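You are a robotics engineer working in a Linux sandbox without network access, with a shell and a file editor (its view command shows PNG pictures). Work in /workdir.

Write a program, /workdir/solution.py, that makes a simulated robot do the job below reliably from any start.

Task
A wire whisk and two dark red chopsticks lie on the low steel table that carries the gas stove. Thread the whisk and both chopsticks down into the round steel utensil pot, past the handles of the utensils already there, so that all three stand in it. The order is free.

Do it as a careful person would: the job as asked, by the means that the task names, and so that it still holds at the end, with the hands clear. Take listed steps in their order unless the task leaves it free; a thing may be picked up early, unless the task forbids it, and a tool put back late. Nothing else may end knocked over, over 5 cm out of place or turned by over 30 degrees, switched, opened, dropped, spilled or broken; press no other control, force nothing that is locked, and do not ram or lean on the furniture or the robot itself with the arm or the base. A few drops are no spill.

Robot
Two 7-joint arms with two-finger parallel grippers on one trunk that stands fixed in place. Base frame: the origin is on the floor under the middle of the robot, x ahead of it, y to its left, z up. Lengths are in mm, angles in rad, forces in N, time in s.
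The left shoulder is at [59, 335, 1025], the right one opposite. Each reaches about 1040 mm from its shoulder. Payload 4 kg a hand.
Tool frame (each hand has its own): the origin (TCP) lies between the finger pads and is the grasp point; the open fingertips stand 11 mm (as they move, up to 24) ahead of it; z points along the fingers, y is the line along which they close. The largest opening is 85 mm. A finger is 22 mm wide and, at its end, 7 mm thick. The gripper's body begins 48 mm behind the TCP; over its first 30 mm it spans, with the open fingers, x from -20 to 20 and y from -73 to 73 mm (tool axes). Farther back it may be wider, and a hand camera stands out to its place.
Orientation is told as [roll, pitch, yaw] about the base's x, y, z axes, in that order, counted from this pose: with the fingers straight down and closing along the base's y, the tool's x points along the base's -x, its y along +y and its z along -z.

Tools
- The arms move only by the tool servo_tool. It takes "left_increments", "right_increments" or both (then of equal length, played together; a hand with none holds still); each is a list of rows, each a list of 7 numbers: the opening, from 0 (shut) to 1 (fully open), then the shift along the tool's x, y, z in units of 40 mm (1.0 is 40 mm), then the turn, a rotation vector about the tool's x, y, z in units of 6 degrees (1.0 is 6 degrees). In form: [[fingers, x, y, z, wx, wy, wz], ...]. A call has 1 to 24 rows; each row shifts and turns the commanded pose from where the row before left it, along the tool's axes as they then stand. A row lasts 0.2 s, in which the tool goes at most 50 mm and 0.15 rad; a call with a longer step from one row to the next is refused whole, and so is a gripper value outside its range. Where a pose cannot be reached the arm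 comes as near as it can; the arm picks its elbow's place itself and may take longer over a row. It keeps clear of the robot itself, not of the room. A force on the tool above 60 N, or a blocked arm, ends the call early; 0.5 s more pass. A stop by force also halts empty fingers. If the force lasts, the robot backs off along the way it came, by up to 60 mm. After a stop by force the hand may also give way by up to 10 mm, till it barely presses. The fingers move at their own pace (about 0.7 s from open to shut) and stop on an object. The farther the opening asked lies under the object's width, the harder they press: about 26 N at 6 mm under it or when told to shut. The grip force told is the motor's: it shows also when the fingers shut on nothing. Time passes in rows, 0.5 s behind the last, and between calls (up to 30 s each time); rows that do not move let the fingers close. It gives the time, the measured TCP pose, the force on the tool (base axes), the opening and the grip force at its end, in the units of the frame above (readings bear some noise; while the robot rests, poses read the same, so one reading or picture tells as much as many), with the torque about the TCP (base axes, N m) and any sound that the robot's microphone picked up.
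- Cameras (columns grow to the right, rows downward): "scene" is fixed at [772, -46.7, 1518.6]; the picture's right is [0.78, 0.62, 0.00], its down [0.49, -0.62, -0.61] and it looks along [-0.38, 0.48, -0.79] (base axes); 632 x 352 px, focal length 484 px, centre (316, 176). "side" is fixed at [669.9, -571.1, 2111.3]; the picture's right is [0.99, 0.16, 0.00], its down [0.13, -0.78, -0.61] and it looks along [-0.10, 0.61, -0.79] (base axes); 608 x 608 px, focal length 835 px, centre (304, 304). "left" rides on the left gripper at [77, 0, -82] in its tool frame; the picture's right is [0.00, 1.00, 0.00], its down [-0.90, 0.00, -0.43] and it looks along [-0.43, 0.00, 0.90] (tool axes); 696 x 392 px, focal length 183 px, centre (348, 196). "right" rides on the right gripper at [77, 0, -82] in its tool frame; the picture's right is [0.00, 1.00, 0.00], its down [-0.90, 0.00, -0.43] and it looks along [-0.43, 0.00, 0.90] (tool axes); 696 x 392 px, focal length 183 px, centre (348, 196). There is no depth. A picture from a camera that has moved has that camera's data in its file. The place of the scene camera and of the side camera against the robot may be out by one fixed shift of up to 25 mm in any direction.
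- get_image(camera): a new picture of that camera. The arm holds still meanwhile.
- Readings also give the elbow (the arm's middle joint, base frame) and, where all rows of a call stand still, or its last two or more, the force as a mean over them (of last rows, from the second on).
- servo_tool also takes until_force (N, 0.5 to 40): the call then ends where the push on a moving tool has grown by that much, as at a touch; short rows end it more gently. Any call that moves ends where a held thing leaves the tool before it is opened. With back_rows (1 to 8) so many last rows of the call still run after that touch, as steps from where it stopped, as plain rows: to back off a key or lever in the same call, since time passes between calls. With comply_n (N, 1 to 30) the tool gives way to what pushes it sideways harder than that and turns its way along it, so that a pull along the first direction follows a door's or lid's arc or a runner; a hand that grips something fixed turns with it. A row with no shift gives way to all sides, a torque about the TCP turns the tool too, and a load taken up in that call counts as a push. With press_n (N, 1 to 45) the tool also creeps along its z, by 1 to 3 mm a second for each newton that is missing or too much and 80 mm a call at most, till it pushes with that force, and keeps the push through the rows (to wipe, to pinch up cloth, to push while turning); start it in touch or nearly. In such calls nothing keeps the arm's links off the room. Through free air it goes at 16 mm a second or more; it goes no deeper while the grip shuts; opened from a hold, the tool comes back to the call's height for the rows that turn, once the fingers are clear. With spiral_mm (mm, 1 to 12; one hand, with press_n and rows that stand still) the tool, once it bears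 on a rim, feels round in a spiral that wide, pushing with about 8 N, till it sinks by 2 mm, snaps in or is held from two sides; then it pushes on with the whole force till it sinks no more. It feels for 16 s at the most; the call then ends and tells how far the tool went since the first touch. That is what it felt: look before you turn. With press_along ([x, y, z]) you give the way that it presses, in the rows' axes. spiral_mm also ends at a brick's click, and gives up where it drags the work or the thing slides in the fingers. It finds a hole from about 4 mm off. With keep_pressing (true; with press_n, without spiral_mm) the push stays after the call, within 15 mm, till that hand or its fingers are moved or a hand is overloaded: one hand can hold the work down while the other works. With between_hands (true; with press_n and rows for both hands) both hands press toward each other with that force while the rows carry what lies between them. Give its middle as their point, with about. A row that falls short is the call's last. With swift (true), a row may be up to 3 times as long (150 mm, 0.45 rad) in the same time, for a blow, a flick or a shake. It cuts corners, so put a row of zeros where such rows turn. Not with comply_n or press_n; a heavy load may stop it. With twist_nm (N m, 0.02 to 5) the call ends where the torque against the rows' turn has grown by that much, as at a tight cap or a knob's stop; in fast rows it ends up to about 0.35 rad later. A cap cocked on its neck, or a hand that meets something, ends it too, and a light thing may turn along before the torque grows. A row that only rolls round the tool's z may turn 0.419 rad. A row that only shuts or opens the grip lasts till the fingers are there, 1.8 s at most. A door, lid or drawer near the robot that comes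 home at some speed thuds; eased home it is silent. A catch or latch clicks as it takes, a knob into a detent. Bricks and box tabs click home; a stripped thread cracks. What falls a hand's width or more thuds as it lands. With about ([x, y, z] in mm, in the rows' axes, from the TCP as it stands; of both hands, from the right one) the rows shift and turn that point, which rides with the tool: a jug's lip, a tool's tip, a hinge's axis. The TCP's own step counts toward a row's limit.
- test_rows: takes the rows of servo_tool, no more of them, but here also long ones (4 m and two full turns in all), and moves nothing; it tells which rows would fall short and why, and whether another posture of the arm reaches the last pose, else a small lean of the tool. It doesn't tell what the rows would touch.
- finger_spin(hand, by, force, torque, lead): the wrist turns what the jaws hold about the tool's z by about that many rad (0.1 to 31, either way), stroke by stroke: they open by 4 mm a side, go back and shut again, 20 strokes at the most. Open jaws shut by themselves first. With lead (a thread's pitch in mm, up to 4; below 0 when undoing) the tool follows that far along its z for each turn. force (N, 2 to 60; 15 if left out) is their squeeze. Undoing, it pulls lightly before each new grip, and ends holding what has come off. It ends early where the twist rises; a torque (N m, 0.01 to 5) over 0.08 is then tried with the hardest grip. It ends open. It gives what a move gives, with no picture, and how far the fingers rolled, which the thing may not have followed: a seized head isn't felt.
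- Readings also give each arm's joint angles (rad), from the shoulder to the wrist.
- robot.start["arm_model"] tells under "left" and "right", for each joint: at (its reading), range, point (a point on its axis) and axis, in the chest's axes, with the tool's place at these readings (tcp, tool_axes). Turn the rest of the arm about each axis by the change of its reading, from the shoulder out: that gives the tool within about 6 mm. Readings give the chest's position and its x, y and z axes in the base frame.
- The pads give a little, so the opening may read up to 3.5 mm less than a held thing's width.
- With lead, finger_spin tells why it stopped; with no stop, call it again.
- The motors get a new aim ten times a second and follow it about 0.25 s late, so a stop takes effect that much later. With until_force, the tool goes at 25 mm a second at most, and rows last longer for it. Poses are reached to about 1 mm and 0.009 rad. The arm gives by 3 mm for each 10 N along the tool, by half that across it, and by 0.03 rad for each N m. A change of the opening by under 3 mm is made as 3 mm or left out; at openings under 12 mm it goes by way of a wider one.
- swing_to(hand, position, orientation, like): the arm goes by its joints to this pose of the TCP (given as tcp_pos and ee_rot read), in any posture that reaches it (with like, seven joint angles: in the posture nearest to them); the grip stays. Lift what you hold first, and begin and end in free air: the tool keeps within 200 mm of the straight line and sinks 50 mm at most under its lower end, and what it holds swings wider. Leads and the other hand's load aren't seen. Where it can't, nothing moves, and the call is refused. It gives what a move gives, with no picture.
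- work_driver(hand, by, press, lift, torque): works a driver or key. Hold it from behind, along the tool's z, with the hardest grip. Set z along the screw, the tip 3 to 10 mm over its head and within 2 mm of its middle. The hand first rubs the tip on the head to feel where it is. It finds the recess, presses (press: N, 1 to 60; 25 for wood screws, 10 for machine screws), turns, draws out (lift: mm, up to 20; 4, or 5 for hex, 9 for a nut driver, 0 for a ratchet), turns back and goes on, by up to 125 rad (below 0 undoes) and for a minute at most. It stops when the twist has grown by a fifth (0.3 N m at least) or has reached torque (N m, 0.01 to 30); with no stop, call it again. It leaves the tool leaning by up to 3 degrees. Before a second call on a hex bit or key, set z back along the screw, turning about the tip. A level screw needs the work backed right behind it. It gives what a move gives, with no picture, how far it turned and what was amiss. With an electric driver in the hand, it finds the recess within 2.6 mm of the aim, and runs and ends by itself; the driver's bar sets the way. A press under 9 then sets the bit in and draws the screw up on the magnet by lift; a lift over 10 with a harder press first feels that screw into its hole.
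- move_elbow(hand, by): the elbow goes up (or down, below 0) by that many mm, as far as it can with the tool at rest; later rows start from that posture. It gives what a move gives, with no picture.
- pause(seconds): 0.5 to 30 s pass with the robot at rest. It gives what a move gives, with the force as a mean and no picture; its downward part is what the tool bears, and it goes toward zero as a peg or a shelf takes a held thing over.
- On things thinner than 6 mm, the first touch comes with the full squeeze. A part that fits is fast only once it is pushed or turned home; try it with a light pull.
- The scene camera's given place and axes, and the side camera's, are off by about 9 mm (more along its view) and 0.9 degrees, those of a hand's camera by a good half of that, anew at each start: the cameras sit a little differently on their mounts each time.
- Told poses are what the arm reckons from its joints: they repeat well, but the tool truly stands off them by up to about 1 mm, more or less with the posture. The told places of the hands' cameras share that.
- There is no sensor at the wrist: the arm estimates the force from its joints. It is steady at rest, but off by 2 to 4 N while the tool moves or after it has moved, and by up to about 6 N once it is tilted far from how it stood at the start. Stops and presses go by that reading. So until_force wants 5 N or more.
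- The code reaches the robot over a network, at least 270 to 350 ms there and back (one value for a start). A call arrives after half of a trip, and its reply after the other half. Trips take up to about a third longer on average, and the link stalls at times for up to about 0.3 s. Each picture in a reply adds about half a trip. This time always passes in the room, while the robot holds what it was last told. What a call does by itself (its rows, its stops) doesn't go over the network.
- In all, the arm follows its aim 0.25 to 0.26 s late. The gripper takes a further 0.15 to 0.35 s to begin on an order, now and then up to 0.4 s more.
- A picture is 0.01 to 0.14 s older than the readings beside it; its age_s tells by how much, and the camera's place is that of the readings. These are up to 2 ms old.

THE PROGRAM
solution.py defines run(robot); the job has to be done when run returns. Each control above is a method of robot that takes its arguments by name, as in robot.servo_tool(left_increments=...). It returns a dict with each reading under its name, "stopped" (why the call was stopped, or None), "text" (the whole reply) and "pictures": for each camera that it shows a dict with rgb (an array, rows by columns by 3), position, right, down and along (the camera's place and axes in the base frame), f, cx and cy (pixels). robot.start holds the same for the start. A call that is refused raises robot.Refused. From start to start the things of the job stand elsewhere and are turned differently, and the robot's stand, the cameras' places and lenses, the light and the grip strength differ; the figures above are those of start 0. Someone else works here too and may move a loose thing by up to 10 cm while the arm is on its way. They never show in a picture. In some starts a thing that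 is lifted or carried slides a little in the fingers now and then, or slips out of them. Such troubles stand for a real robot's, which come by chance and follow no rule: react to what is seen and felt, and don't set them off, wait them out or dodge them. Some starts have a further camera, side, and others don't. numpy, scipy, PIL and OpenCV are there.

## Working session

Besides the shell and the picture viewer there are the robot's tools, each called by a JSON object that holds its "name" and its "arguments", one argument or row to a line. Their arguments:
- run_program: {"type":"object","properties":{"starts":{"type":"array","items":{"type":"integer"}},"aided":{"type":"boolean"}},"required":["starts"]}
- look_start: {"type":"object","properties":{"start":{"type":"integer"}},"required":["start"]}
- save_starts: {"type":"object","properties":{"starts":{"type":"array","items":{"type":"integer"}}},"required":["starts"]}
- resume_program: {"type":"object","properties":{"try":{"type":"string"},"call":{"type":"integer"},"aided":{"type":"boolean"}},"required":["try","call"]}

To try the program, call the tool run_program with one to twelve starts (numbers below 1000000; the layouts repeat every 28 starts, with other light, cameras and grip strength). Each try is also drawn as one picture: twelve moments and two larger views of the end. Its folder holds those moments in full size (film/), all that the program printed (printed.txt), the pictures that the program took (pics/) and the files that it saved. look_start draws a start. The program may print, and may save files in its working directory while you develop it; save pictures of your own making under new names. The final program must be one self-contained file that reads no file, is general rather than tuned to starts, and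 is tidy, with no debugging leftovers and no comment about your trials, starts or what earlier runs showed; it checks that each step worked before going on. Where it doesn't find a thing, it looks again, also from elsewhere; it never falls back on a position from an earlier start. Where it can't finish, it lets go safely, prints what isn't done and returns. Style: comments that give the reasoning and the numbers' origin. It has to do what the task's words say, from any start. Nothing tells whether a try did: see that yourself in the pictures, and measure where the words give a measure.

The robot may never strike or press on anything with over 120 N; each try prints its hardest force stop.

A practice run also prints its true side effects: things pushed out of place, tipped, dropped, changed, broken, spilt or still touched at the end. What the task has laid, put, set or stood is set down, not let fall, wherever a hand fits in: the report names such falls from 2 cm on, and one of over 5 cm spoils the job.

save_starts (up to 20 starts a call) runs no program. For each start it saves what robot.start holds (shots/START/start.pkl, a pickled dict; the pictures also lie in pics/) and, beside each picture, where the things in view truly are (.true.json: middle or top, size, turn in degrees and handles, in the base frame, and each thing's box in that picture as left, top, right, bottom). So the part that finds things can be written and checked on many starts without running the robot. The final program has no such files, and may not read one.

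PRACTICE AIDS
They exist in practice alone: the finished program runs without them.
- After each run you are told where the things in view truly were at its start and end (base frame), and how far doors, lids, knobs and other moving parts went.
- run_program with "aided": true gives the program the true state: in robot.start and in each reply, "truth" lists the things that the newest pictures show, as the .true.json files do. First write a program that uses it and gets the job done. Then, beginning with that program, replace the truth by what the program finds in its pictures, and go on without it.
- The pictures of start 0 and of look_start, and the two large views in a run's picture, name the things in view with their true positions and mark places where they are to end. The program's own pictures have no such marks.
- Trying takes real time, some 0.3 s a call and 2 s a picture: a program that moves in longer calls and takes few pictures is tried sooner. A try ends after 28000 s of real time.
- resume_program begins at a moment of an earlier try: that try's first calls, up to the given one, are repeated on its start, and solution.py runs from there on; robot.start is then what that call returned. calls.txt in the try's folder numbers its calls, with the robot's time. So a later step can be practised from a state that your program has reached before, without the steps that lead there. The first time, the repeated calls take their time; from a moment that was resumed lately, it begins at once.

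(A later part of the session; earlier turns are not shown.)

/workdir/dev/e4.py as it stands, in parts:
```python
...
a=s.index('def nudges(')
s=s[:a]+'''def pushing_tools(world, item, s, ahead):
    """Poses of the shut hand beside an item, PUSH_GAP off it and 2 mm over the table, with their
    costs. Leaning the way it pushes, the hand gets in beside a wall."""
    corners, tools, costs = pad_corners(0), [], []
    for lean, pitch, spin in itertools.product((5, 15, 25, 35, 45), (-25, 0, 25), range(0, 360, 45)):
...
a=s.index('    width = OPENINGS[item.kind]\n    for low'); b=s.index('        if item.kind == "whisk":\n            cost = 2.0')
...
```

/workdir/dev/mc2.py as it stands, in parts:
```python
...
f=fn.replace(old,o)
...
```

```bash
cd /workdir && cp solution.py final_031.py && cat src/m2_world.py src/m4_plan.py
```

```text
# ---------------------------------------------------------------- the shapes of the things
# Sizes were measured by triangulation with the hand cameras. Where the shapes stand is
# found anew in every run.
#
# The bay is the strip of table between the worktop (right) and the stove (left). Its frame
# has the origin at the table top's front right corner, x to the wall, y to the stove.

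FAR = 3000
TABLE = ((0, 0, -FAR), (680, FAR, 0))
FURNITURE = [
    ((0, 0, -30), (17, FAR, 7)),                # the table's raised front lip
    ((680, -FAR, -FAR), (FAR, FAR, FAR)),       # wall
    ((-FAR, -FAR, -FAR), (-1300, FAR, FAR)),    # the wall behind the robot
    ((-32, -FAR, 78), (680, -5, 120)),          # worktop
    ((-25, -FAR, -FAR), (680, -17, 80)),        # cabinet under it
    ((-32, -FAR, 0), (680, -290, 420)),         # whatever stands on the worktop
    ((37, 374, 0), (470, 1100, 148)),           # stove
    ((48, 366, 135), (470, 1100, 157)),         # its top plate
    ((15, 490, 0), (470, 1100, 200)),           # its knobs and pan supports
    ((230, 235, 695), (680, 1400, FAR)),        # hood, in two steps
    ((40, 235, 800), (680, 1400, FAR)),
]
FILLED_BAY = ((0, 0, 0), (680, 380, 300))       # stands for the block and the pot till they are found
WOK = ((265, 545), 168, 345)                    # centre, radius, top of the lid's knob
WOK_HANDLE = ((155, 422, 245), (52, 310, 262), 16)

# The knife block in its own frame (origin under its middle): side outline (x, z), half width.
BLOCK_OUTLINE = np.array([(-100, 0), (-100, 50), (5, 140), (100, 32), (100, 0)], float)
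BLOCK_HALF = 45

# The pot in its own frame (origin under its middle); its three utensils lean toward -y.
POT_RADIUS, POT_RIM, POT_FLOOR = 60, 150, 4
HANDLES = [((-9, -30, 120), (-33, -85, 210), 18), ((13, -25, 120), (19, -91, 210), 15)]    # as rods
HEADS = [((-32, -100, 230), (-33, -112, 243), 42), ((28, -90, 225), (30, -110, 255), 48)]

# Radius against length, for the whisk from its handle's end. A chopstick tapers a little, but
# the fingers read 6 mm at either end, so its ends are not told apart.
PROFILES = {
    "whisk": ([0, 13, 120, 130, 176, 196, 216, 237, 262, 280, 289],
              [6, 10, 10, 7, 17, 21, 24.5, 28, 25, 14, 3]),
    "chopstick": ([0, 220], [3, 3]),
}


class Item:
    """The whisk or a chopstick, given by the two ends of its axis in the profile's order."""

    def __init__(self, kind, first, last):
        self.kind = kind
        self.length = PROFILES[kind][0][-1]
        self.ends = np.array([first, last], float)
        self.middle = self.ends.mean(0)
        self.along = unit(self.ends[1] - self.ends[0])

    @classmethod
    def lying(cls, kind, middle, heading, table):
        """An item at rest on the table. The whisk lies on its handle's end and on two of
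        its ten wires, which lifts its axis from 9 to 30 mm."""
        half = PROFILES[kind][0][-1] / 2 * np.array([np.cos(heading), np.sin(heading)])
        low, high = (9, 30) if kind == "whisk" else (3, 3)
        return cls(kind, [*(middle[:2] - half), table + low], [*(middle[:2] + half), table + high])

    def at(self, s):
        return self.middle + np.multiply.outer(np.asarray(s) - self.length / 2, self.along)

    def radius(self, s):
        return np.interp(s, *PROFILES[self.kind])

    def balls(self):
        s = np.linspace(3, self.length - (25 if self.kind == "whisk" else 3), 12)
        return np.c_[self.at(s), self.radius(s)]

    def rods(self):
        parts = [(3, 217, 3)]
        if self.kind == "whisk":
            parts = [(8, 150, 10), (170, 200, 19), (225, 261, 28)]
        return [(self.at(a), self.at(b), radius) for a, b, radius in parts]

    def moved(self, frame):
        return Item(self.kind, *apply(frame, self.ends))


class World:
    """What is known of the room, as a distance field."""

    def __init__(self, bay):
        self.bay, self.block, self.pot = bay, None, None
        self.doubt = 30         # how far the shapes may be off; they count as that much larger
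        self.lying = []         # the items seen on the table
        self.standing = []      # rods round what has been put into the pot, in the pot's frame

    @property
    def table(self):
        return self.bay[2, 3]

    def block_distance(self, points):
        points = local(self.block, points)
        sides = np.diff(BLOCK_OUTLINE, axis=0)
        normals = unit(sides[:, ::-1] * [-1, 1])
        out = (points[..., ::2] @ normals.T - (BLOCK_OUTLINE[:-1] * normals).sum(1)).max(-1)
        aside = abs(points[..., 1]) - BLOCK_HALF
        return np.hypot(np.maximum(out, 0), np.maximum(aside, 0)) + np.minimum(np.maximum(out, aside), 0)

    def distance(self, points, skip=()):
        """Signed distance to the nearest thing; skip may hold "table" and items."""
        in_bay = local(self.bay, points)
        boxes = FURNITURE if "table" in skip else FURNITURE + [TABLE]
        parts = [box_distance(in_bay, *box) for box in boxes]
        parts += [drum_distance(in_bay, *WOK), rod_distance(in_bay, *WOK_HANDLE)]
        if self.pot is None:
            parts.append(box_distance(in_bay, *FILLED_BAY))
        else:
            in_pot = local(self.pot, points)
            parts += [self.block_distance(points), drum_distance(in_pot, (0, 0), POT_RADIUS, POT_RIM)]
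            parts += [rod_distance(in_pot, *rod) for rod in HANDLES + HEADS + self.standing]
        parts += [rod_distance(points, *rod)
                  for item in self.lying if item not in skip for rod in item.rods()]
        return np.min(parts, axis=0) - self.doubt

    def gap(self, tools, balls, skip=()):
        """The least clearance of balls that ride on the tool, for each pose of a stack."""
        return (self.distance(apply(tools, balls[:, :3]), skip) - balls[:, 3]).min(-1)


# ---------------------------------------------------------------- choosing grips

APPROACH = 90           # the straight way in and out along the fingers
OPENINGS = {"whisk": 62.0, "chopstick": 20.0}       # about 8 mm of room on either side
HANDLE_OPENING = 34.0
PUSH_GAP = 6            # between a pushing finger and the item, as it comes down
GRIP_ROOM = 4           # the least clearance of the hand at a grip: twice the error of the survey

# The utensils leave a gap 36 mm wide along the pot's near wall. The slots are in the pot's
# frame: the foot on the floor, and a lean of 10 degrees away from the hand and the utensils'
# heads, so that what is let go settles out of the way. Later slots are for when one is blocked.
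SLOTS = {"whisk": [(-38, 10), (-40, 0), (-34, 19), (-36, 6)],
         "chopstick": [(-42, -17), (-46, -8), (-37, -24), (-40, -12)]}
SLOT_AXIS = turn(Z, 56) @ turn(Y, 10) @ Z
# A held item's lower end is known to about 10 mm only, so it passes the rim at these points,
# some 30 mm from the wall and the handles, and goes over to its slot inside the pot.
ENTRIES = {"whisk": (-10, 20), "chopstick": (-22, 2)}
# Rods round where an item's upper part comes to rest after it is let go.
STANDING = {"whisk": ((20, 45, 200), (38, 55, 255), 35), "chopstick": ((-22, 45, 150), (-8, 62, 200), 15)}


def tool_on(point, toward, pitch, roll, width, floor):
    """A tool pose astride a lying item, with its x along the item and the pads' rear edge at a point
    of the axis. It reaches as deep as the floor allows, but no more than 12 mm past the axis."""
    across = unit(np.cross(toward, Z))
    z = turn(toward, roll) @ turn(across, pitch) @ np.cross(toward, across)
    rotation = axes(z, toward)
    tool = pose(rotation, point - rotation @ [-PAD_HALF, 0, fingertip(width)])
    spare = apply(tool, pad_corners(width))[:, 2].min() - floor
    return shifted(tool, z * min(spare / -z[2], 12))


def grips(item, table):
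    """Tool poses that take an item near the end that will be up, as (pose, the item in the tool
    frame with its lower end first, cost). That end stays over the rim, so the hand can set the
    item down on the pot's floor. A tool pitched toward the lower end comes in from higher up."""
    if item.kind == "whisk":
        # On the neck, which wedges in the pads when it hangs. The heavy handle swivels it unless two
        # wires bear on each pad. The ten wires lie 36 degrees apart, hence a roll of 18 degrees; and
        # since the neck tapers, the pads' rear edge must cross it about squarely to meet both.
        options = itertools.product([0], (200, 210), (-12, -6, 0, 6), (-18, 18))
    else:
        options = itertools.product([0, 1], (208, 198, 190), (0, 10, 20, 30, 40), [0])
    floor = table + (2 if item.kind == "whisk" else 0.5)
    for low, s, pitch, roll in options:
        tool = tool_on(item.at(item.length - s if low else s), item.along * (1 if low else -1),
                       pitch, roll, OPENINGS[item.kind], floor)
        if item.kind == "whisk":
            cost = abs(pitch - 3) / 10
        else:
            # The flatter the pads' edge, the longer it bears on the stick.
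            cost = abs(pitch - 10) / 15 + abs(s - 198) / 25
        in_hand = item.moved(np.linalg.inv(tool))
        yield tool, Item(item.kind, *in_hand.ends[::-1]) if low else in_hand, cost


def clear_grips(world, item, skip=()):
    """The grips that the hand fits in at and that lift the item freely, the best first."""
    found, skip = [], ("table", item, *skip)
    for tool, in_hand, cost in grips(item, world.table):
        way = along(tool, -APPROACH * tool[:3, 2])
        room = world.gap(way, hand_balls(OPENINGS[item.kind]), skip).min()
        rubbing = world.gap(way, in_hand.balls(), skip)
        if room >= GRIP_ROOM and rubbing.min() >= min(rubbing[0], 4) - 1:
            found.append((tool, in_hand, cost + max(14 - room, 0) / 4))
    return sorted(found, key=lambda grip: grip[2])


def descent(world, kind, slot):
    """The lower end's way from over the rim into a slot, as shifts from its last place."""
    foot = np.array([*slot, POT_FLOOR])
    way = [(*ENTRIES[kind], POT_RIM + 30), (*ENTRIES[kind], POT_RIM - 20)]
    way += [foot + SLOT_AXIS * height for height in (115, 75, 45, 20, 0)]
    return (way - foot) @ world.pot[:3, :3].T


def settings(world, in_hand, slot):
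    """Tool poses that stand a held item in a slot, from all sides that the hand fits in
    from, with their costs."""
    foot, up = apply(world.pot, [*slot, POT_FLOOR]), world.pot[:3, :3] @ SLOT_AXIS
    from_item = np.linalg.inv(pose(axes(in_hand.along, Z), in_hand.ends[0]))
    tools = np.array([pose(axes(up, world.pot[:3, :3] @ turn(Z, heading) @ X), foot) @ from_item
                      for heading in range(-60, 90, 10)])
    balls = hand_balls(OPENINGS[in_hand.kind])
    room = np.min([world.gap(shifted(tools, step), balls) for step in descent(world, in_hand.kind, slot)], 0)
    return tools[room > 0], np.maximum(20 - room[room > 0], 0) / 4


def plan_setting(body, hand, in_hand, slot, near):
    """The best (cost, posture over the pot, tool pose in the pot) for setting a held item in, or None."""
    tools, costs = settings(body.world, in_hand, slot)
    if not len(tools):
        return None
    arm = body.arms[hand]
    q, strain = body.best_postures(hand, tools, hand_balls(OPENINGS[in_hand.kind]), near=near, alone=True)
    for step in descent(body.world, in_hand.kind, slot)[[4, 2, 0]]:
        q, arrived = arm.inverse(shifted(tools, step), q, steps=8)
        costs = np.where(arrived, costs, np.inf)
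    costs = costs + strain + arm.strain(q)
    best = np.argmin(costs)
    return (costs[best], q[best], tools[best]) if np.isfinite(costs[best]) else None


def resting_tools(world, in_hand, gripped, lift):
    """Tool poses lift mm over those that lay a held item down as it lay when it was gripped, but in the
    open part of the bay and clear of the table's front lip, with their costs."""
    over_origin = shifted(gripped, apply(gripped, in_hand.middle) * [-1, -1, 0])
    tools = np.array([upright(apply(world.bay, (x, y, -world.table)), yaw) @ over_origin
                      for x, y, yaw in itertools.product((100, 140, 180), range(100, 301, 50), range(0, 360, 30))])
    balls = np.r_[hand_balls(OPENINGS[in_hand.kind]), in_hand.balls()]
    room = np.min([world.gap(shifted(tools, Z * height), balls, ("table",)) for height in (0, lift / 2, lift)], 0)
    keep = (room > GRIP_ROOM) & (local(world.bay, apply(tools, in_hand.ends))[..., 0].min(1) > 35)
    return shifted(tools[keep], Z * lift), np.maximum(40 - room[keep], 0) / 10


def postures_before(body, hand, tools, width, skip):
    """For tool poses at the table: the postures at the start of the way in, and their costs."""
    arm = body.arms[hand]
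    q, costs = body.best_postures(hand, tools, hand_balls(width), skip, alone=True)
    q, arrived = arm.inverse(shifted(tools, -APPROACH * tools[:, :3, 2]), q, steps=10)
    return q, np.where(arrived, costs + arm.strain(q) + body.tried(tools), np.inf)


def plan_pick(body, item, skip=()):
    """The best (hand, posture before the grip, tool pose, the item in the tool frame) from which
    the item can also be set into the pot, or None."""
    found = clear_grips(body.world, item, skip)[:16]
    best = None
    for hand in body.hands if found else ():
        tools = np.array([grip[0] for grip in found])
        q, costs = postures_before(body, hand, tools, OPENINGS[item.kind], ("table", item, *skip))
        costs = costs + [grip[2] for grip in found]
        for i in np.argsort(costs)[:5]:
            if np.isfinite(costs[i]):
                setting = plan_setting(body, hand, found[i][1], SLOTS[item.kind][0], q[i])
                if setting and (best is None or costs[i] + setting[0] < best[0]):
                    best = costs[i] + setting[0], hand, q[i], found[i][0], found[i][1]
    return best and best[1:]


def pushing_tools(world, item, s, ahead):
    """Poses of the shut hand beside an item, PUSH_GAP off it and 2 mm over the table, with their
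    costs. Leaning the way it pushes, the hand gets in beside a wall."""
    corners, tools, costs = pad_corners(0), [], []
    for lean, pitch, spin in itertools.product((5, 15, 25, 35, 45), (-25, 0, 25), range(0, 360, 45)):
        z = turn(np.cross(ahead, Z), lean).T @ turn(ahead, pitch) @ -Z
        rotation = axes(z, ahead) @ turn(Z, spin)
        tips = corners @ rotation.T
        lowest = tips[np.argmin(tips[:, 2])]
        # The leaning finger overhangs its lowest corner up to the item's height.
        off = item.radius(s) + PUSH_GAP + (item.at(s)[2] - world.table) * np.tan(np.radians(lean))
        place = item.at(s) - ahead * (off + ((tips - lowest) @ ahead).max())
        place[2] = world.table + 2
        tools.append(pose(rotation, place - lowest))
        costs.append(abs(lean - 15) / 20 + abs(pitch) / 25 + 1.5 * (spin % 90 > 0))
    return np.array(tools), np.array(costs)


def pushes(world, item):
    """Pushes from the side, as (opening, tool poses, their costs, the hand's move, the item afterward).
    An item rests on its two ends; pushed near one, it turns about the other."""
    if item.kind == "whisk":
        options = [(130, 10), (160, 10), (180, 10), (30, 237), (60, 237)]
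    else:
        options = [(205, 0), (175, 0), (145, 0), (15, 220), (45, 220), (75, 220)]
    for (s, rest), side in itertools.product(options, (1, -1)):
        ahead, pivot = side * unit(np.cross(item.along, Z)), item.at(rest)
        tools, costs = pushing_tools(world, item, s, ahead)
        for length in (20, 35, 50, 65, 85):
            angle = np.degrees(np.arctan(-side * length / (s - rest)))
            yield (0.0, tools, costs, pose(place=(length + PUSH_GAP) * ahead),
                   item.moved(upright(pivot, angle) @ pose(place=-pivot)))


def drags(world, item):
    """Like pushes, for drawing the whisk over the table by its handle, where the hand is slimmer
    than on the wires and may lean more."""
    tools, costs = [], []
    for s, way in itertools.product((104, 79, 54, 29), (-1, 1)):       # the pads' middle, the tool's x
        for pitch, roll in itertools.product((0, -20, 20, -40, 40), (0, -12, 12, -24, 24)):
            tool = tool_on(item.at(s - way * PAD_HALF), way * item.along, pitch, roll, HANDLE_OPENING, world.table + 2)
            if fingertip(2 * item.radius(s)) - local(tool, item.at(s))[2] > 3:      # the pads reach past the axis
                tools.append(tool)
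                costs.append(abs(s - 104) / 100 + abs(pitch) / 40 + abs(roll) / 20)
    pivot = item.at(70)
    for heading, length, angle in itertools.product(range(0, 360, 45), (40, 80, 130, 180), (0, -25, 25)):
        move = upright(pivot + turn(Z, heading) @ item.along * [length, length, 0], angle) @ pose(place=-pivot)
        yield HANDLE_OPENING, np.array(tools), np.array(costs), move, item.moved(move)


def plan_shift(body, item):
    """The best (hand, posture before it, tool pose, opening, the hand's move) that shifts an item on the
    table to where it can be taken, or None."""
    world, skip, options = body.world, ("table", item), []

    def room(tools, move, width):
        stages = [tools + share * (move @ tools - tools) for share in (0, 0.4, 0.8, 1.1)]
        return np.min([world.gap(shifted(stage, -back * stage[:, :3, 2]), hand_balls(width), skip)
                       for stage in stages for back in (0, APPROACH / 2, APPROACH)], 0)

    def in_the_open(after):
        """Neither pressed against anything on the way, nor brought toward the table's front edge."""
        way = np.linspace(item.balls(), after.balls(), 6)
        gaps = (world.distance(way[..., :3], skip) - way[..., 3]).min(1)
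        front = local(world.bay, way[[0, -1], :, :3])[..., 0].min(1)
        return gaps.min() >= min(gaps[0], 4) - 1 and front[1] >= min(front[0], 30) - 1

    for width, tools, costs, move, after in itertools.chain(
            pushes(world, item), drags(world, item) if item.kind == "whisk" else ()):
        found = in_the_open(after) and clear_grips(world, after, (item,))
        if found:
            spare = room(tools, move, width)
            costs = costs + np.maximum(12 - spare, 0) / 3 + found[0][2] + np.abs(after.ends - item.ends).mean() / 50
            keep = [i for i in np.argsort(costs) if spare[i] >= GRIP_ROOM][:24]
            if keep:
                options.append((costs[keep], tools[keep], width, move, after))
    for costs, tools, width, move, after in sorted(options, key=lambda option: option[0][0])[:12]:
        plans = []
        for hand in body.hands:
            q, strain = postures_before(body, hand, tools, width, skip)
            strain[~body.arms[hand].inverse(move @ tools, q, steps=12)[1]] = np.inf
            i = np.argmin(strain + costs)
            plans.append((strain[i] + costs[i], hand, q[i], tools[i], width, move))
        best = min(plans, key=lambda plan: plan[0])
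        if np.isfinite(best[0]) and plan_pick(body, after, (item,)):
            return best[1:]
    return None
```

```bash
cd /workdir && cat src/m5c_items.py; cut -c1-150 runs/031_start2026/calls.txt | sed -n '60,135p;255,321p'
```

```text
# ---------------------------------------------------------------- finding the items

MODELS = {kind: Item.lying(kind, np.zeros(2), 0, 0) for kind in PROFILES}      # in a frame on the table


def lengthwise(item, stations, share, beside, weight):
    """Lines along an item, at a share of its radius plus some mm to the side (along y)."""
    points = item.at(stations) + np.outer(item.radius(stations) * share + beside, Y)
    return [(a, b, weight) for a, b in zip(points, points[1:])]


def chopstick_lines(offsets, beyond):
    """Lines that run along a chopstick and, unlike the table's edges, not beyond its ends."""
    return [line for stations, weight in (([1, 219], 1), ([-beyond, -1], -1), ([221, 220 + beyond], -1))
            for beside in offsets for line in lengthwise(MODELS["chopstick"], stations, 0, beside, weight)]


def whisk_lines():
    """The whisk is filled with edges that run along it, its handle's gleams and its wires,
    and has bare table round it. Its two ends and the ferrule give edges across."""
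    item, handle, wires = MODELS["whisk"], [16, 116], [140, 176, 216, 237, 262, 280]
    lines = [(item.at(s) - Y * item.radius(s), item.at(s) + Y * item.radius(s), 2) for s in (13, 120, 129, 284)]
    for side in (-1, 1):
        lines += lengthwise(item, handle, side * 0.9, 0, 1) + lengthwise(item, handle, side * 0.3, 0, 0.5)
        lines += lengthwise(item, wires, side * 0.9, 0, 1) + lengthwise(item, wires, side * 0.4, 0, 0.5)
        lines += lengthwise(item, handle, side, side * 12, -0.7) + lengthwise(item, wires, side, side * 7, -1)
        lines += lengthwise(item, [-12, 8], 0, side * 7, -1) + lengthwise(item, [292, 310], 0, side * 10, -1)
    return lines


LYING = {"whisk": Pattern(edges, 8, whisk_lines()), "chopstick": Pattern(red_lines, 4, chopstick_lines([0], 45))}
CLOSE_BY = dict(LYING, chopstick=Pattern(red_lines, 4, chopstick_lines([0], 10)))
CHOPSTICK_SIDES = Pattern(edges, 4, chopstick_lines([-2.7, 2.7], 10))
# Bare table scores up to 0.16 with either pattern, the whisk 0.24 or more, a chopstick 0.32.
LEAST_SCORE = {"whisk": 0.185, "chopstick": 0.22}


def box_points(low, high):
    return np.stack(np.meshgrid(*np.linspace(low, high, 12).T), -1).reshape(-1, 3)


def ball_points(balls):
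    return np.concatenate([balls[:, :3] + way * balls[:, 3:] for way in np.r_[np.eye(3), -np.eye(3)]])


def furniture_solids(world):
    """What borders on the bay's bare table, and the slit at its side."""
    window = (-100, -250, 0), (700, 600, 200)
    boxes = [(low, high) for low, high in np.clip(FURNITURE, *window) if (low < high).all()]
    return [apply(world.bay, box_points(*box)) for box in boxes + [((0, -20, 0), (680, 5, 0))]]


def bay_solids(world):
    """The block, the pot, and the space over the pot that things standing in it may take."""
    in_pot = [np.r_[RIM, RIM * [1, 1, 0]], np.r_[RIM, RIM * [1.7, 1.7, 2]]]
    in_pot += [ball_points(np.array([(*a, radius), (*b, radius)])) for a, b, radius in HANDLES + HEADS]
    return [apply(world.block, BLOCK_CORNERS.reshape(-1, 3))] + [apply(world.pot, solid) for solid in in_pot]


def find_lying(world, views):
    """The chopsticks and the whisk that lie in the bay. What is found is blanked out, so that it
    is not found twice; for the whisk, which is mere edges, so is all furniture."""
    def find(kind, cell, yaws):
        frames, scores = LYING[kind].search(views, world.bay, (0, 5), (620, 375), cell, yaws)
        return LYING[kind].fit(views, frames[np.argmax(scores)], (5, 2, 0, 0, 0, 1.5))

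    items, views = [], [view.without(bay_solids(world)) for view in views]
    for _ in range(WANTED["chopstick"]):
        frame, score = find("chopstick", 3, np.arange(0, 180, 1.5))
        if score < LEAST_SCORE["chopstick"]:
            break
        # The red fades toward the thin end; the sides' edges tell the ends better.
        frame, _ = CHOPSTICK_SIDES.fit(views, frame, (8, 0.5, 0, 0, 0, 0.2), (1, 0.6))
        items.append(MODELS["chopstick"].moved(frame))
        views = [view.without([ball_points(items[-1].balls() + [0, 0, 0, 1])]) for view in views]
    views = [view.without(furniture_solids(world)) for view in views]
    frame, score = find("whisk", 4, np.arange(0, 360, 4))
    return items + [MODELS["whisk"].moved(frame)] * int(score >= LEAST_SCORE["whisk"])


def lying_shift(world, view, item):
    """The small move from where an item was found to where a close view shows it, or None if
    it no longer lies there. One view tells the place along the item less well than the
    survey did, so that is only checked."""
    view, pattern = view.without(bay_solids(world)), CLOSE_BY[item.kind]
    found = pose(axes(Z, item.along), [*item.middle[:2], world.table])
    seen, _ = pattern.fit([view], found, (5, 4, 0, 0, 0, 2.5) if item.kind == "whisk" else (0, 3, 0, 0, 0, 1.5))
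    seen = seen @ pose(place=-local(found, seen[:3, 3])[0] * X)
    slides = np.arange(-100, 101, 4)
    frames = seen @ small_moves(np.outer(slides, np.eye(6)[0]))
    shares = view.sees(apply(frames, pattern.points[pattern.weights > 0])).mean(1)
    if shares[slides == 0] < 0.25:      # too little of it shows to tell
        return pose()
    merits = pattern.score([view], frames) - LEAST_SCORE[item.kind] * shares - abs(slides) / 5000
    shift = seen @ np.linalg.inv(found)
    strayed = np.linalg.norm(apply(shift, item.ends) - item.ends, axis=1).max()
    return shift if merits.max() > 0 and abs(slides[np.argmax(merits)]) < 18 and strayed < 18 else None


def held_item(view, tool, width, item):
    """A held item as a view from the side shows it, and the fit's score. The pads keep it in
    their plane; in that it may have crept toward the fingertips and swivelled about the grip.
    A slide along itself hardly shows against the pot's dark inside; the floor is felt for instead."""
    def frame_on(thing, across):
        return pose(axes(np.cross(thing.along, across), thing.along), thing.at(grip))

    grip = (apply(tool, Z * 15) - item.ends[0]) @ item.along
    pivot, pattern = frame_on(item, tool[:3, 1]), CLOSE_BY[item.kind]
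    # The pattern of the lying item serves, rolled so that it faces the camera.
    placed = (np.linalg.inv(pivot) @ frame_on(item, np.cross(view.pose[:3, 3] - item.middle, item.along))
              @ np.linalg.inv(frame_on(MODELS[item.kind], Y)))
    fingers = hand_balls(width)[:28]
    view = view.without([apply(tool, ball_points(fingers[fingers[:, 1] * side > 0])) for side in (-1, 1)])
    steps, ranges = np.zeros(6), ((-5, 0, 5), (-5, 0, 5), np.arange(-70, 71, 1.5))
    for blur in (1.5, 0.8):
        grid = steps + [(slide, 0, creep, 0, swivel, 0) for slide, creep, swivel in itertools.product(*ranges)]
        scores = pattern.score([view], pivot @ small_moves(grid) @ placed, blur)
        steps = grid[np.argmax(scores - np.abs(grid) @ [0.001, 0, 0.002, 0, 0.001, 0])]
        ranges = (range(-4, 5), range(-4, 5), np.arange(-2, 2.1, 0.4))
    steps[0] = 0
    return item.moved(pivot @ small_moves(steps[None])[0] @ np.linalg.inv(pivot)), scores.max()
60 149.7 s swing_to
61 152.4 s swing_to
62 152.8 s get_image
63 166.6 s swing_to
64 169.3 s swing_to
65 172.0 s swing_to
66 174.7 s swing_to
67 177.3 s swing_to
68 177.7 s get_image
69 180.6 s swing_to
70 183.3 s swing_to
71 186.0 s swing_to
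72 186.3 s get_image
73 189.3 s swing_to
74 192.0 s swing_to
75 192.4 s get_image
76 198.1 s swing_to
77 201.1 s swing_to
78 203.4 s swing_to
79 205.8 s swing_to
80 208.9 s swing_to
81 211.4 s servo_tool
82 213.5 s swing_to
83 216.1 s swing_to
84 218.7 s swing_to
85 219.0 s get_image
86 221.2 s servo_tool
87 225.3 s servo_tool
88 226.7 s servo_tool
89 229.5 s servo_tool
90 232.2 s servo_tool
91 234.2 s servo_tool
92 237.0 s swing_to
93 239.7 s swing_to
94 242.4 s swing_to
95 244.9 s servo_tool
96 245.2 s get_image
97 248.0 s swing_to
98 250.6 s swing_to
99 250.9 s get_image
100 254.3 s swing_to
101 257.3 s swing_to
102 260.4 s swing_to
103 260.8 s get_image
104 266.2 s servo_tool
105 269.2 s swing_to
106 272.2 s swing_to
107 272.6 s get_image
108 274.1 s servo_tool
109 278.3 s servo_tool
110 279.6 s servo_tool
111 281.9 s servo_tool
112 284.2 s servo_tool
113 287.4 s swing_to
114 289.9 s servo_tool
115 292.4 s swing_to
116 294.9 s swing_to
117 297.4 s swing_to
118 299.6 s servo_tool
119 300.0 s get_image
120 302.9 s swing_to
121 305.4 s swing_to
122 305.7 s get_image
123 308.6 s swing_to
124 311.2 s swing_to
125 313.8 s swing_to
126 316.4 s swing_to
127 316.8 s get_image
128 324.1 s servo_tool
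129 326.7 s swing_to
130 329.3 s swing_to
131 332.0 s swing_to
132 332.3 s get_image
133 333.9 s servo_tool
134 338.2 s servo_tool
135 339.2 s servo_tool
255 636.0 s swing_to
256 639.8 s swing_to
257 642.7 s swing_to
258 643.0 s get_image
259 644.4 s servo_tool
260 647.2 s servo_tool
261 647.6 s get_image
262 649.4 s servo_tool
263 655.0 s servo_tool
264 656.5 s servo_tool
265 657.5 s servo_tool
266 659.8 s servo_tool
267 661.9 s servo_tool
268 664.7 s swing_to
269 667.5 s swing_to
270 671.0 s swing_to
271 673.8 s swing_to
272 676.2 s swing_to
273 678.8 s servo_tool
274 679.2 s get_image
275 682.0 s swing_to
276 684.6 s swing_to
277 685.0 s get_image
278 687.8 s swing_to
279 690.3 s swing_to
280 692.9 s swing_to
281 695.5 s swing_to
282 695.9 s get_image
283 702.3 s servo_tool
284 704.8 s swing_to
285 707.5 s swing_to
286 707.9 s get_image
287 711.1 s swing_to
288 713.7 s swing_to
289 716.2 s swing_to
290 718.9 s swing_to
291 721.6 s swing_to
292 724.1 s swing_to
293 726.7 s swing_to
294 729.3 s swing_to
295 732.1 s servo_tool
296 732.5 s get_image
297 735.3 s swing_to
298 737.8 s swing_to
299 738.2 s get_image
300 741.1 s swing_to
301 743.7 s swing_to
302 746.3 s swing_to
303 749.0 s swing_to
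304 749.4 s get_image
305 755.8 s swing_to
306 758.7 s swing_to
307 761.6 s swing_to
308 764.5 s swing_to
309 767.4 s swing_to
310 767.8 s get_image
311 770.6 s swing_to
312 773.1 s swing_to
313 773.5 s get_image
314 776.4 s swing_to
315 779.0 s swing_to
316 781.6 s swing_to
317 784.2 s swing_to
318 784.6 s get_image
319 790.2 s swing_to
320 792.8 s swing_to
321 795.2 s swing_to
```

```bash
cd /workdir && ls runs/031_start2026/pics/*.png | tr '\n' ' '; python3 -c "
import cv2,glob,numpy as np
fs=sorted(glob.glob('runs/031_start2026/pics/*.png'))
sel=[f for f in fs if int(f.split('/')[-1][:3])>=320][:10]
ims=[cv2.putText(cv2.imread(f),f.split('/')[-1],(5,20),0,0.6,(0,255,0),2) for f in sel]
while len(ims)%2: ims.append(ims[0]*0)
cv2.imwrite('/tmp/a.png',np.vstack([np.hstack(ims[i:i+2]) for i in range(0,len(ims),2)]))
"; cat dev/rec.py; cat dev/fake.py; cat dev/mc2.py
```

```text
runs/031_start2026/pics/000_left.png runs/031_start2026/pics/000_right.png runs/031_start2026/pics/000_scene.png runs/031_start2026/pics/000_side.png runs/031_start2026/pics/018_right.png runs/031_start2026/pics/023_right.png runs/031_start2026/pics/027_right.png runs/031_start2026/pics/032_right.png runs/031_start2026/pics/038_right.png runs/031_start2026/pics/042_right.png runs/031_start2026/pics/049_right.png runs/031_start2026/pics/059_left.png runs/031_start2026/pics/062_left.png runs/031_start2026/pics/067_left.png runs/031_start2026/pics/071_left.png runs/031_start2026/pics/076_left.png runs/031_start2026/pics/081_left.png runs/031_start2026/pics/084_left.png runs/031_start2026/pics/092_left.png runs/031_start2026/pics/096_left.png runs/031_start2026/pics/100_left.png runs/031_start2026/pics/112_right.png runs/031_start2026/pics/125_right.png runs/031_start2026/pics/128_right.png runs/031_start2026/pics/133_right.png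 runs/031_start2026/pics/138_right.png runs/031_start2026/pics/152_right.png runs/031_start2026/pics/155_right.png runs/031_start2026/pics/161_right.png runs/031_start2026/pics/166_right.png runs/031_start2026/pics/178_right.png runs/031_start2026/pics/181_right.png runs/031_start2026/pics/187_right.png runs/031_start2026/pics/192_right.png runs/031_start2026/pics/208_left.png runs/031_start2026/pics/211_left.png runs/031_start2026/pics/225_right.png runs/031_start2026/pics/229_right.png runs/031_start2026/pics/234_right.png runs/031_start2026/pics/238_right.png runs/031_start2026/pics/251_right.png runs/031_start2026/pics/254_right.png runs/031_start2026/pics/259_right.png runs/031_start2026/pics/265_right.png runs/031_start2026/pics/277_right.png runs/031_start2026/pics/280_right.png runs/031_start2026/pics/285_right.png runs/031_start2026/pics/291_right.png runs/031_start2026/pics/306_left.png runs/031_start2026/pics/309_left.png runs/031_start2026/pics/323_right.png runs/031_start2026/pics/326_right.png runs/031_start2026/pics/331_right.png runs/031_start2026/pics/335_right.png runs/031_start2026/pics/346_right.png runs/031_start2026/pics/349_right.png runs/031_start2026/pics/354_right.png runs/031_start2026/pics/361_right.png runs/031_start2026/pics/364_right.png runs/031_start2026/pics/369_right.png 

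import pickle, time, traceback
class Rec:
    def __init__(s,r):
        s.r=r; s.start=r.start; s.Refused=r.Refused; s.log=[('start',{},r.start)]
    def __getattr__(s,name):
        f=getattr(s.r,name)
        def call(**kw):
            rep=f(**kw); s.log.append((name,kw,rep))
            if name!='get_image':
                h=kw.get('hand') or ('left' if 'left_increments' in kw else 'right')
                if rep.get('stopped') and 'as much as was asked' not in rep['stopped']:
                    print('  #%d'%(len(s.log)-1),name[:5],h[0],'t%.0f'%rep['t'],np.round(rep[h+'_tcp_pos'],1).tolist(),'F',np.round(rep[h+'_force']).astype(int).tolist(),'w',rep[h+'_width'],kw.get('until_force',''),(rep.get('stopped') or '')[:90])
            return rep
        return call
JOB=[]; NOTES=[]
def _n(): return '#%d'%(len(JOB[0].robot.log)-1)
def _it(x): return '%s%s'%(x.kind[:2],local(JOB[0].world.bay,x.ends)[:,:2].round().astype(int).tolist())
def _held(x): return 'p%.1f y%.1f tip%s'%(np.degrees(np.arcsin(-x.along[2])),np.degrees(np.arcsin(-x.along[1])),x.ends[0].round().astype(int).tolist())
def _fr(f): return '(%.1f %.1f %.1f|%.1f)'%(*f[:3,3],np.degrees(np.arctan2(f[1,0],f[0,0])))
def _wrap(name,show,cls=None,before=False):
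    f=getattr(cls,name) if cls else globals()[name]
    def g(*a,**k):
        if before: print(_n(),name,show(None,*a))
        r=f(*a,**k)
        if not before: print(_n(),name,show(r,*a))
        return r
    setattr(cls,name,g) if cls else globals().__setitem__(name,g)
_init=Job.__init__
def _i(s,r): _init(s,r); JOB[:]=[s]
Job.__init__=_i
_wrap('place_furniture',lambda r,w,v:'%s n%d '%(r,len(v))+(' '.join([_fr(w.bay),_fr(np.linalg.inv(w.bay)@w.block),_fr(np.linalg.inv(w.bay)@w.pot)]) if r else ''))
_wrap('find_lying',lambda r,w,v:'n%d '%len(v)+' '.join(map(_it,r)))
_wrap('lying_shift',lambda r,w,v,it:None if r is None else (np.cross(it.along,apply(r,it.ends)-it.ends)[:,2]).round(1).tolist())
def _hi(r,v,tool,w,it):
    J=JOB[0]
    NOTES.append(dict(prior=it.ends,got=r[0].ends,kind=it.kind,tool=tool,pose=v.pose,pot=J.world.pot,hand=J.busy,i=len(J.robot.log)-1,mount=J.mounts[J.busy]))
    return '%s -> %s %.2f w%.1f foot%s'%(_held(it.moved(np.linalg.inv(tool))),_held(r[0].moved(np.linalg.inv(tool))),r[1],J.body.width(J.busy),local(J.world.pot,r[0].ends[0]).round().astype(int).tolist())
_wrap('held_item',_hi)
_wrap('score_in_place',lambda r,p,f,v:'%.2f'%r)
_wrap('lower',lambda r,*a:'%.1f'%r,Job)
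for _k in ('pick','shift'): _wrap(_k,lambda r,s,it,h,*a:_it(it)+' '+h+(' open%d %s'%(a[2],_it(it.moved(a[3]))) if len(a)>3 else ''),Job,True)
_wrap('lay_back',lambda *a:'',Job,True)
_tr=Body.travel
def _t(s,h,q):
    r=_tr(s,h,q)
    if not r: print(_n(),"NOROUTE",h)
    return r
Body.travel=_t
_run=run
def run(robot):
    import sys
    out=sys.stdout; sys.stdout=open('trace.txt','w',buffering=1)
    r=Rec(robot)
    try: _run(r)
    except Exception: print(traceback.format_exc())
    finally:
        pickle.dump(r.log,open('log.pkl','wb')); pickle.dump(NOTES,open('notes.pkl','wb'))
        print('calls',len(r.log),'t',[x[2]['t'] for x in r.log if 't' in x[2]][-1],'cpu %.0f'%time.process_time())
        sys.stdout=out
"""kinematic stand-in: checks the moves of find_room and survey against the true world"""
from data import *
class Kin:
    class Refused(Exception): pass
    def __init__(s,n):
        s.start=Fake(n).start; s.now=dict(s.start); s.true=true_world(G,truth(n)); s.b=Body(s); s.b.world=s.true; s.worst=999; s.n=0
    def put(s,h,qs):
        a=s.b.arms[h]; s.b.reading=s.now
        g=s.b.gap(h,qs,hand_balls(s.now[h+'_width']),alone=True)
        if len(qs)>3: s.worst=min(s.worst,g[2:].min()); (g.min()<15) and print("  call",s.n,h,g.round())
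        T=a.forward(qs[-1])[0][0]
        s.now=dict(s.now,stopped=None); s.now[h+'_joint angles']=qs[-1].tolist(); s.now[h+'_tcp_pos']=T[:3,3].tolist(); s.now[h+'_ee_rot']=Rotation.from_matrix(T[:3,:3]@TOOL_DOWN).as_euler('xyz').tolist()
        s.n+=1; return s.now
    def swing_to(s,hand,position,like,orientation): return s.put(hand,np.linspace(s.now[hand+'_joint angles'],like,10))
    def servo_tool(s,**k):
        h='left' if 'left_increments' in k else 'right'; a=s.b.arms[h]; q=np.array(s.now[h+'_joint angles']); T=a.forward(q)[0][0]; qs=[]
        for r in k[h+'_increments']:
            T=T@pose(Rotation.from_rotvec(np.radians(6)*np.array(r[4:])).as_matrix(),40*np.array(r[1:4])); q=a.inverse(T,q,margin=0)[0][0]; qs.append(q)
        s.now[h+'_width']=r[0]*85
        return s.put(h,np.array(qs))
for n in map(int,sys.argv[1:]):
    r=Kin(n); J=Job(r); t0=time.time(); log=[]
    st=r.start; J.find_bay=lambda: rough_bay([View(p,width=st[c+'_width'] if c in HANDS else None) for c,p in st['pictures'].items()])
    class V: told=pose()
    J.look=lambda h: V()
    def pf(w,v): w.bay,w.block,w.pot=r.true.bay,r.true.block,r.true.pot; return True
    G['place_furniture']=pf; G['mount_error']=lambda v: pose()
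    tour=J.tour
    def t(h,stops):
        v=tour(h,stops); log.append('%s%d/%d'%(h[0],len(v),len(stops))); return v
    J.tour=t
    z0=[local(r.true.bay,st[h+'_tcp_pos']).round().astype(int).tolist() for h in HANDS]
    J.find_room()
    for h in J.body.hands: J.tour(h,CORNER_VIEWS)
    J.park(J.busy)
    print(n,z0,J.body.hands,' '.join(log),'worst %.0f'%r.worst,'calls',r.n,'%.0fs'%(time.time()-t0),flush=True)
from mc import *
import re
src=''.join(open('/workdir/src/'+m).read() for m in ['m1_geom.py','m2_world.py','m3_motion.py','m4_plan.py'])
fn=src[src.index('def grips'):src.index('def clear_grips')]
old="itertools.product([0], (200, 210), (-12, 0, 12, 24), (-18, 18, 0))"
SETS={'old':(old,62,None),
 'neck':("itertools.product([0], (200, 210), (-12,-6, 0, 6), (-18, 18))",62,"abs(pitch-3)/10"),
 'both':("[(0,s,p,r) for s,p in [(200,-12),(200,-6),(200,0),(200,6),(210,0),(210,6),(244,-12),(244,0),(244,12),(244,24)] for r in (-18,18)]",66,"abs(pitch-3)/10+(s>230)")}
runs={}
for r in NEW:
    if r[:3] in('015','016','017') and os.path.exists('/workdir/runs/%s/log.pkl'%r): runs[int(r.split('start')[1])%28]=r
name=sys.argv[1]; o,op,cost=SETS[name]
f=fn.replace(old,o)
if cost: f=f.replace("2.0 * (roll == 0) + abs(pitch - 12) / 30",cost)
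exec(f,G); G['OPENINGS']['whisk']=float(op)
c=collections.Counter(); line=[]
for k in sorted(runs):
    b,W=setup(runs[k]); items=true_items(truth(k)); w=[i for i in items if i.kind=='whisk'][0]
    rng=np.random.default_rng(k); cases=[w]
    while len(cases)<3:
        a=rng.uniform(0,2*np.pi); m=w.middle+rng.uniform(40,100)*np.array([np.cos(a),np.sin(a),0])
        it=Item.lying('whisk',m,np.arctan2(*w.along[1::-1])+rng.normal()*.2,680); W.lying=[i for i in items if i.kind!='whisk']
        bl=it.balls(); bl[:,2]+=8*(local(W.bay,bl[:,:3])[:,0]<25)
        if W.gap(pose()[None],bl,('table',))[0]>0: cases.append(it)
    s=''
    for j,it in enumerate(cases):
        W.lying=[i for i in items if i.kind!='whisk']+[it]
        p=plan_pick(b,it)
        if p:
            ih=p[3]; pit=np.degrees(np.arcsin(ih.along[2]*-1)); r='w' if ih.ends[0][0]>222*np.cos(np.radians(pit)) else 'n'; s+=' %s%s%.0f'%(p[0][0].upper(),r,pit)
        else: r='shift' if plan_shift(b,it) else 'none'; s+=' '+r
        c[(j>0,r)]+=1
    line.append('%d:%s'%(k,s))
print(name,dict(c)); print(' |'.join(line))
```

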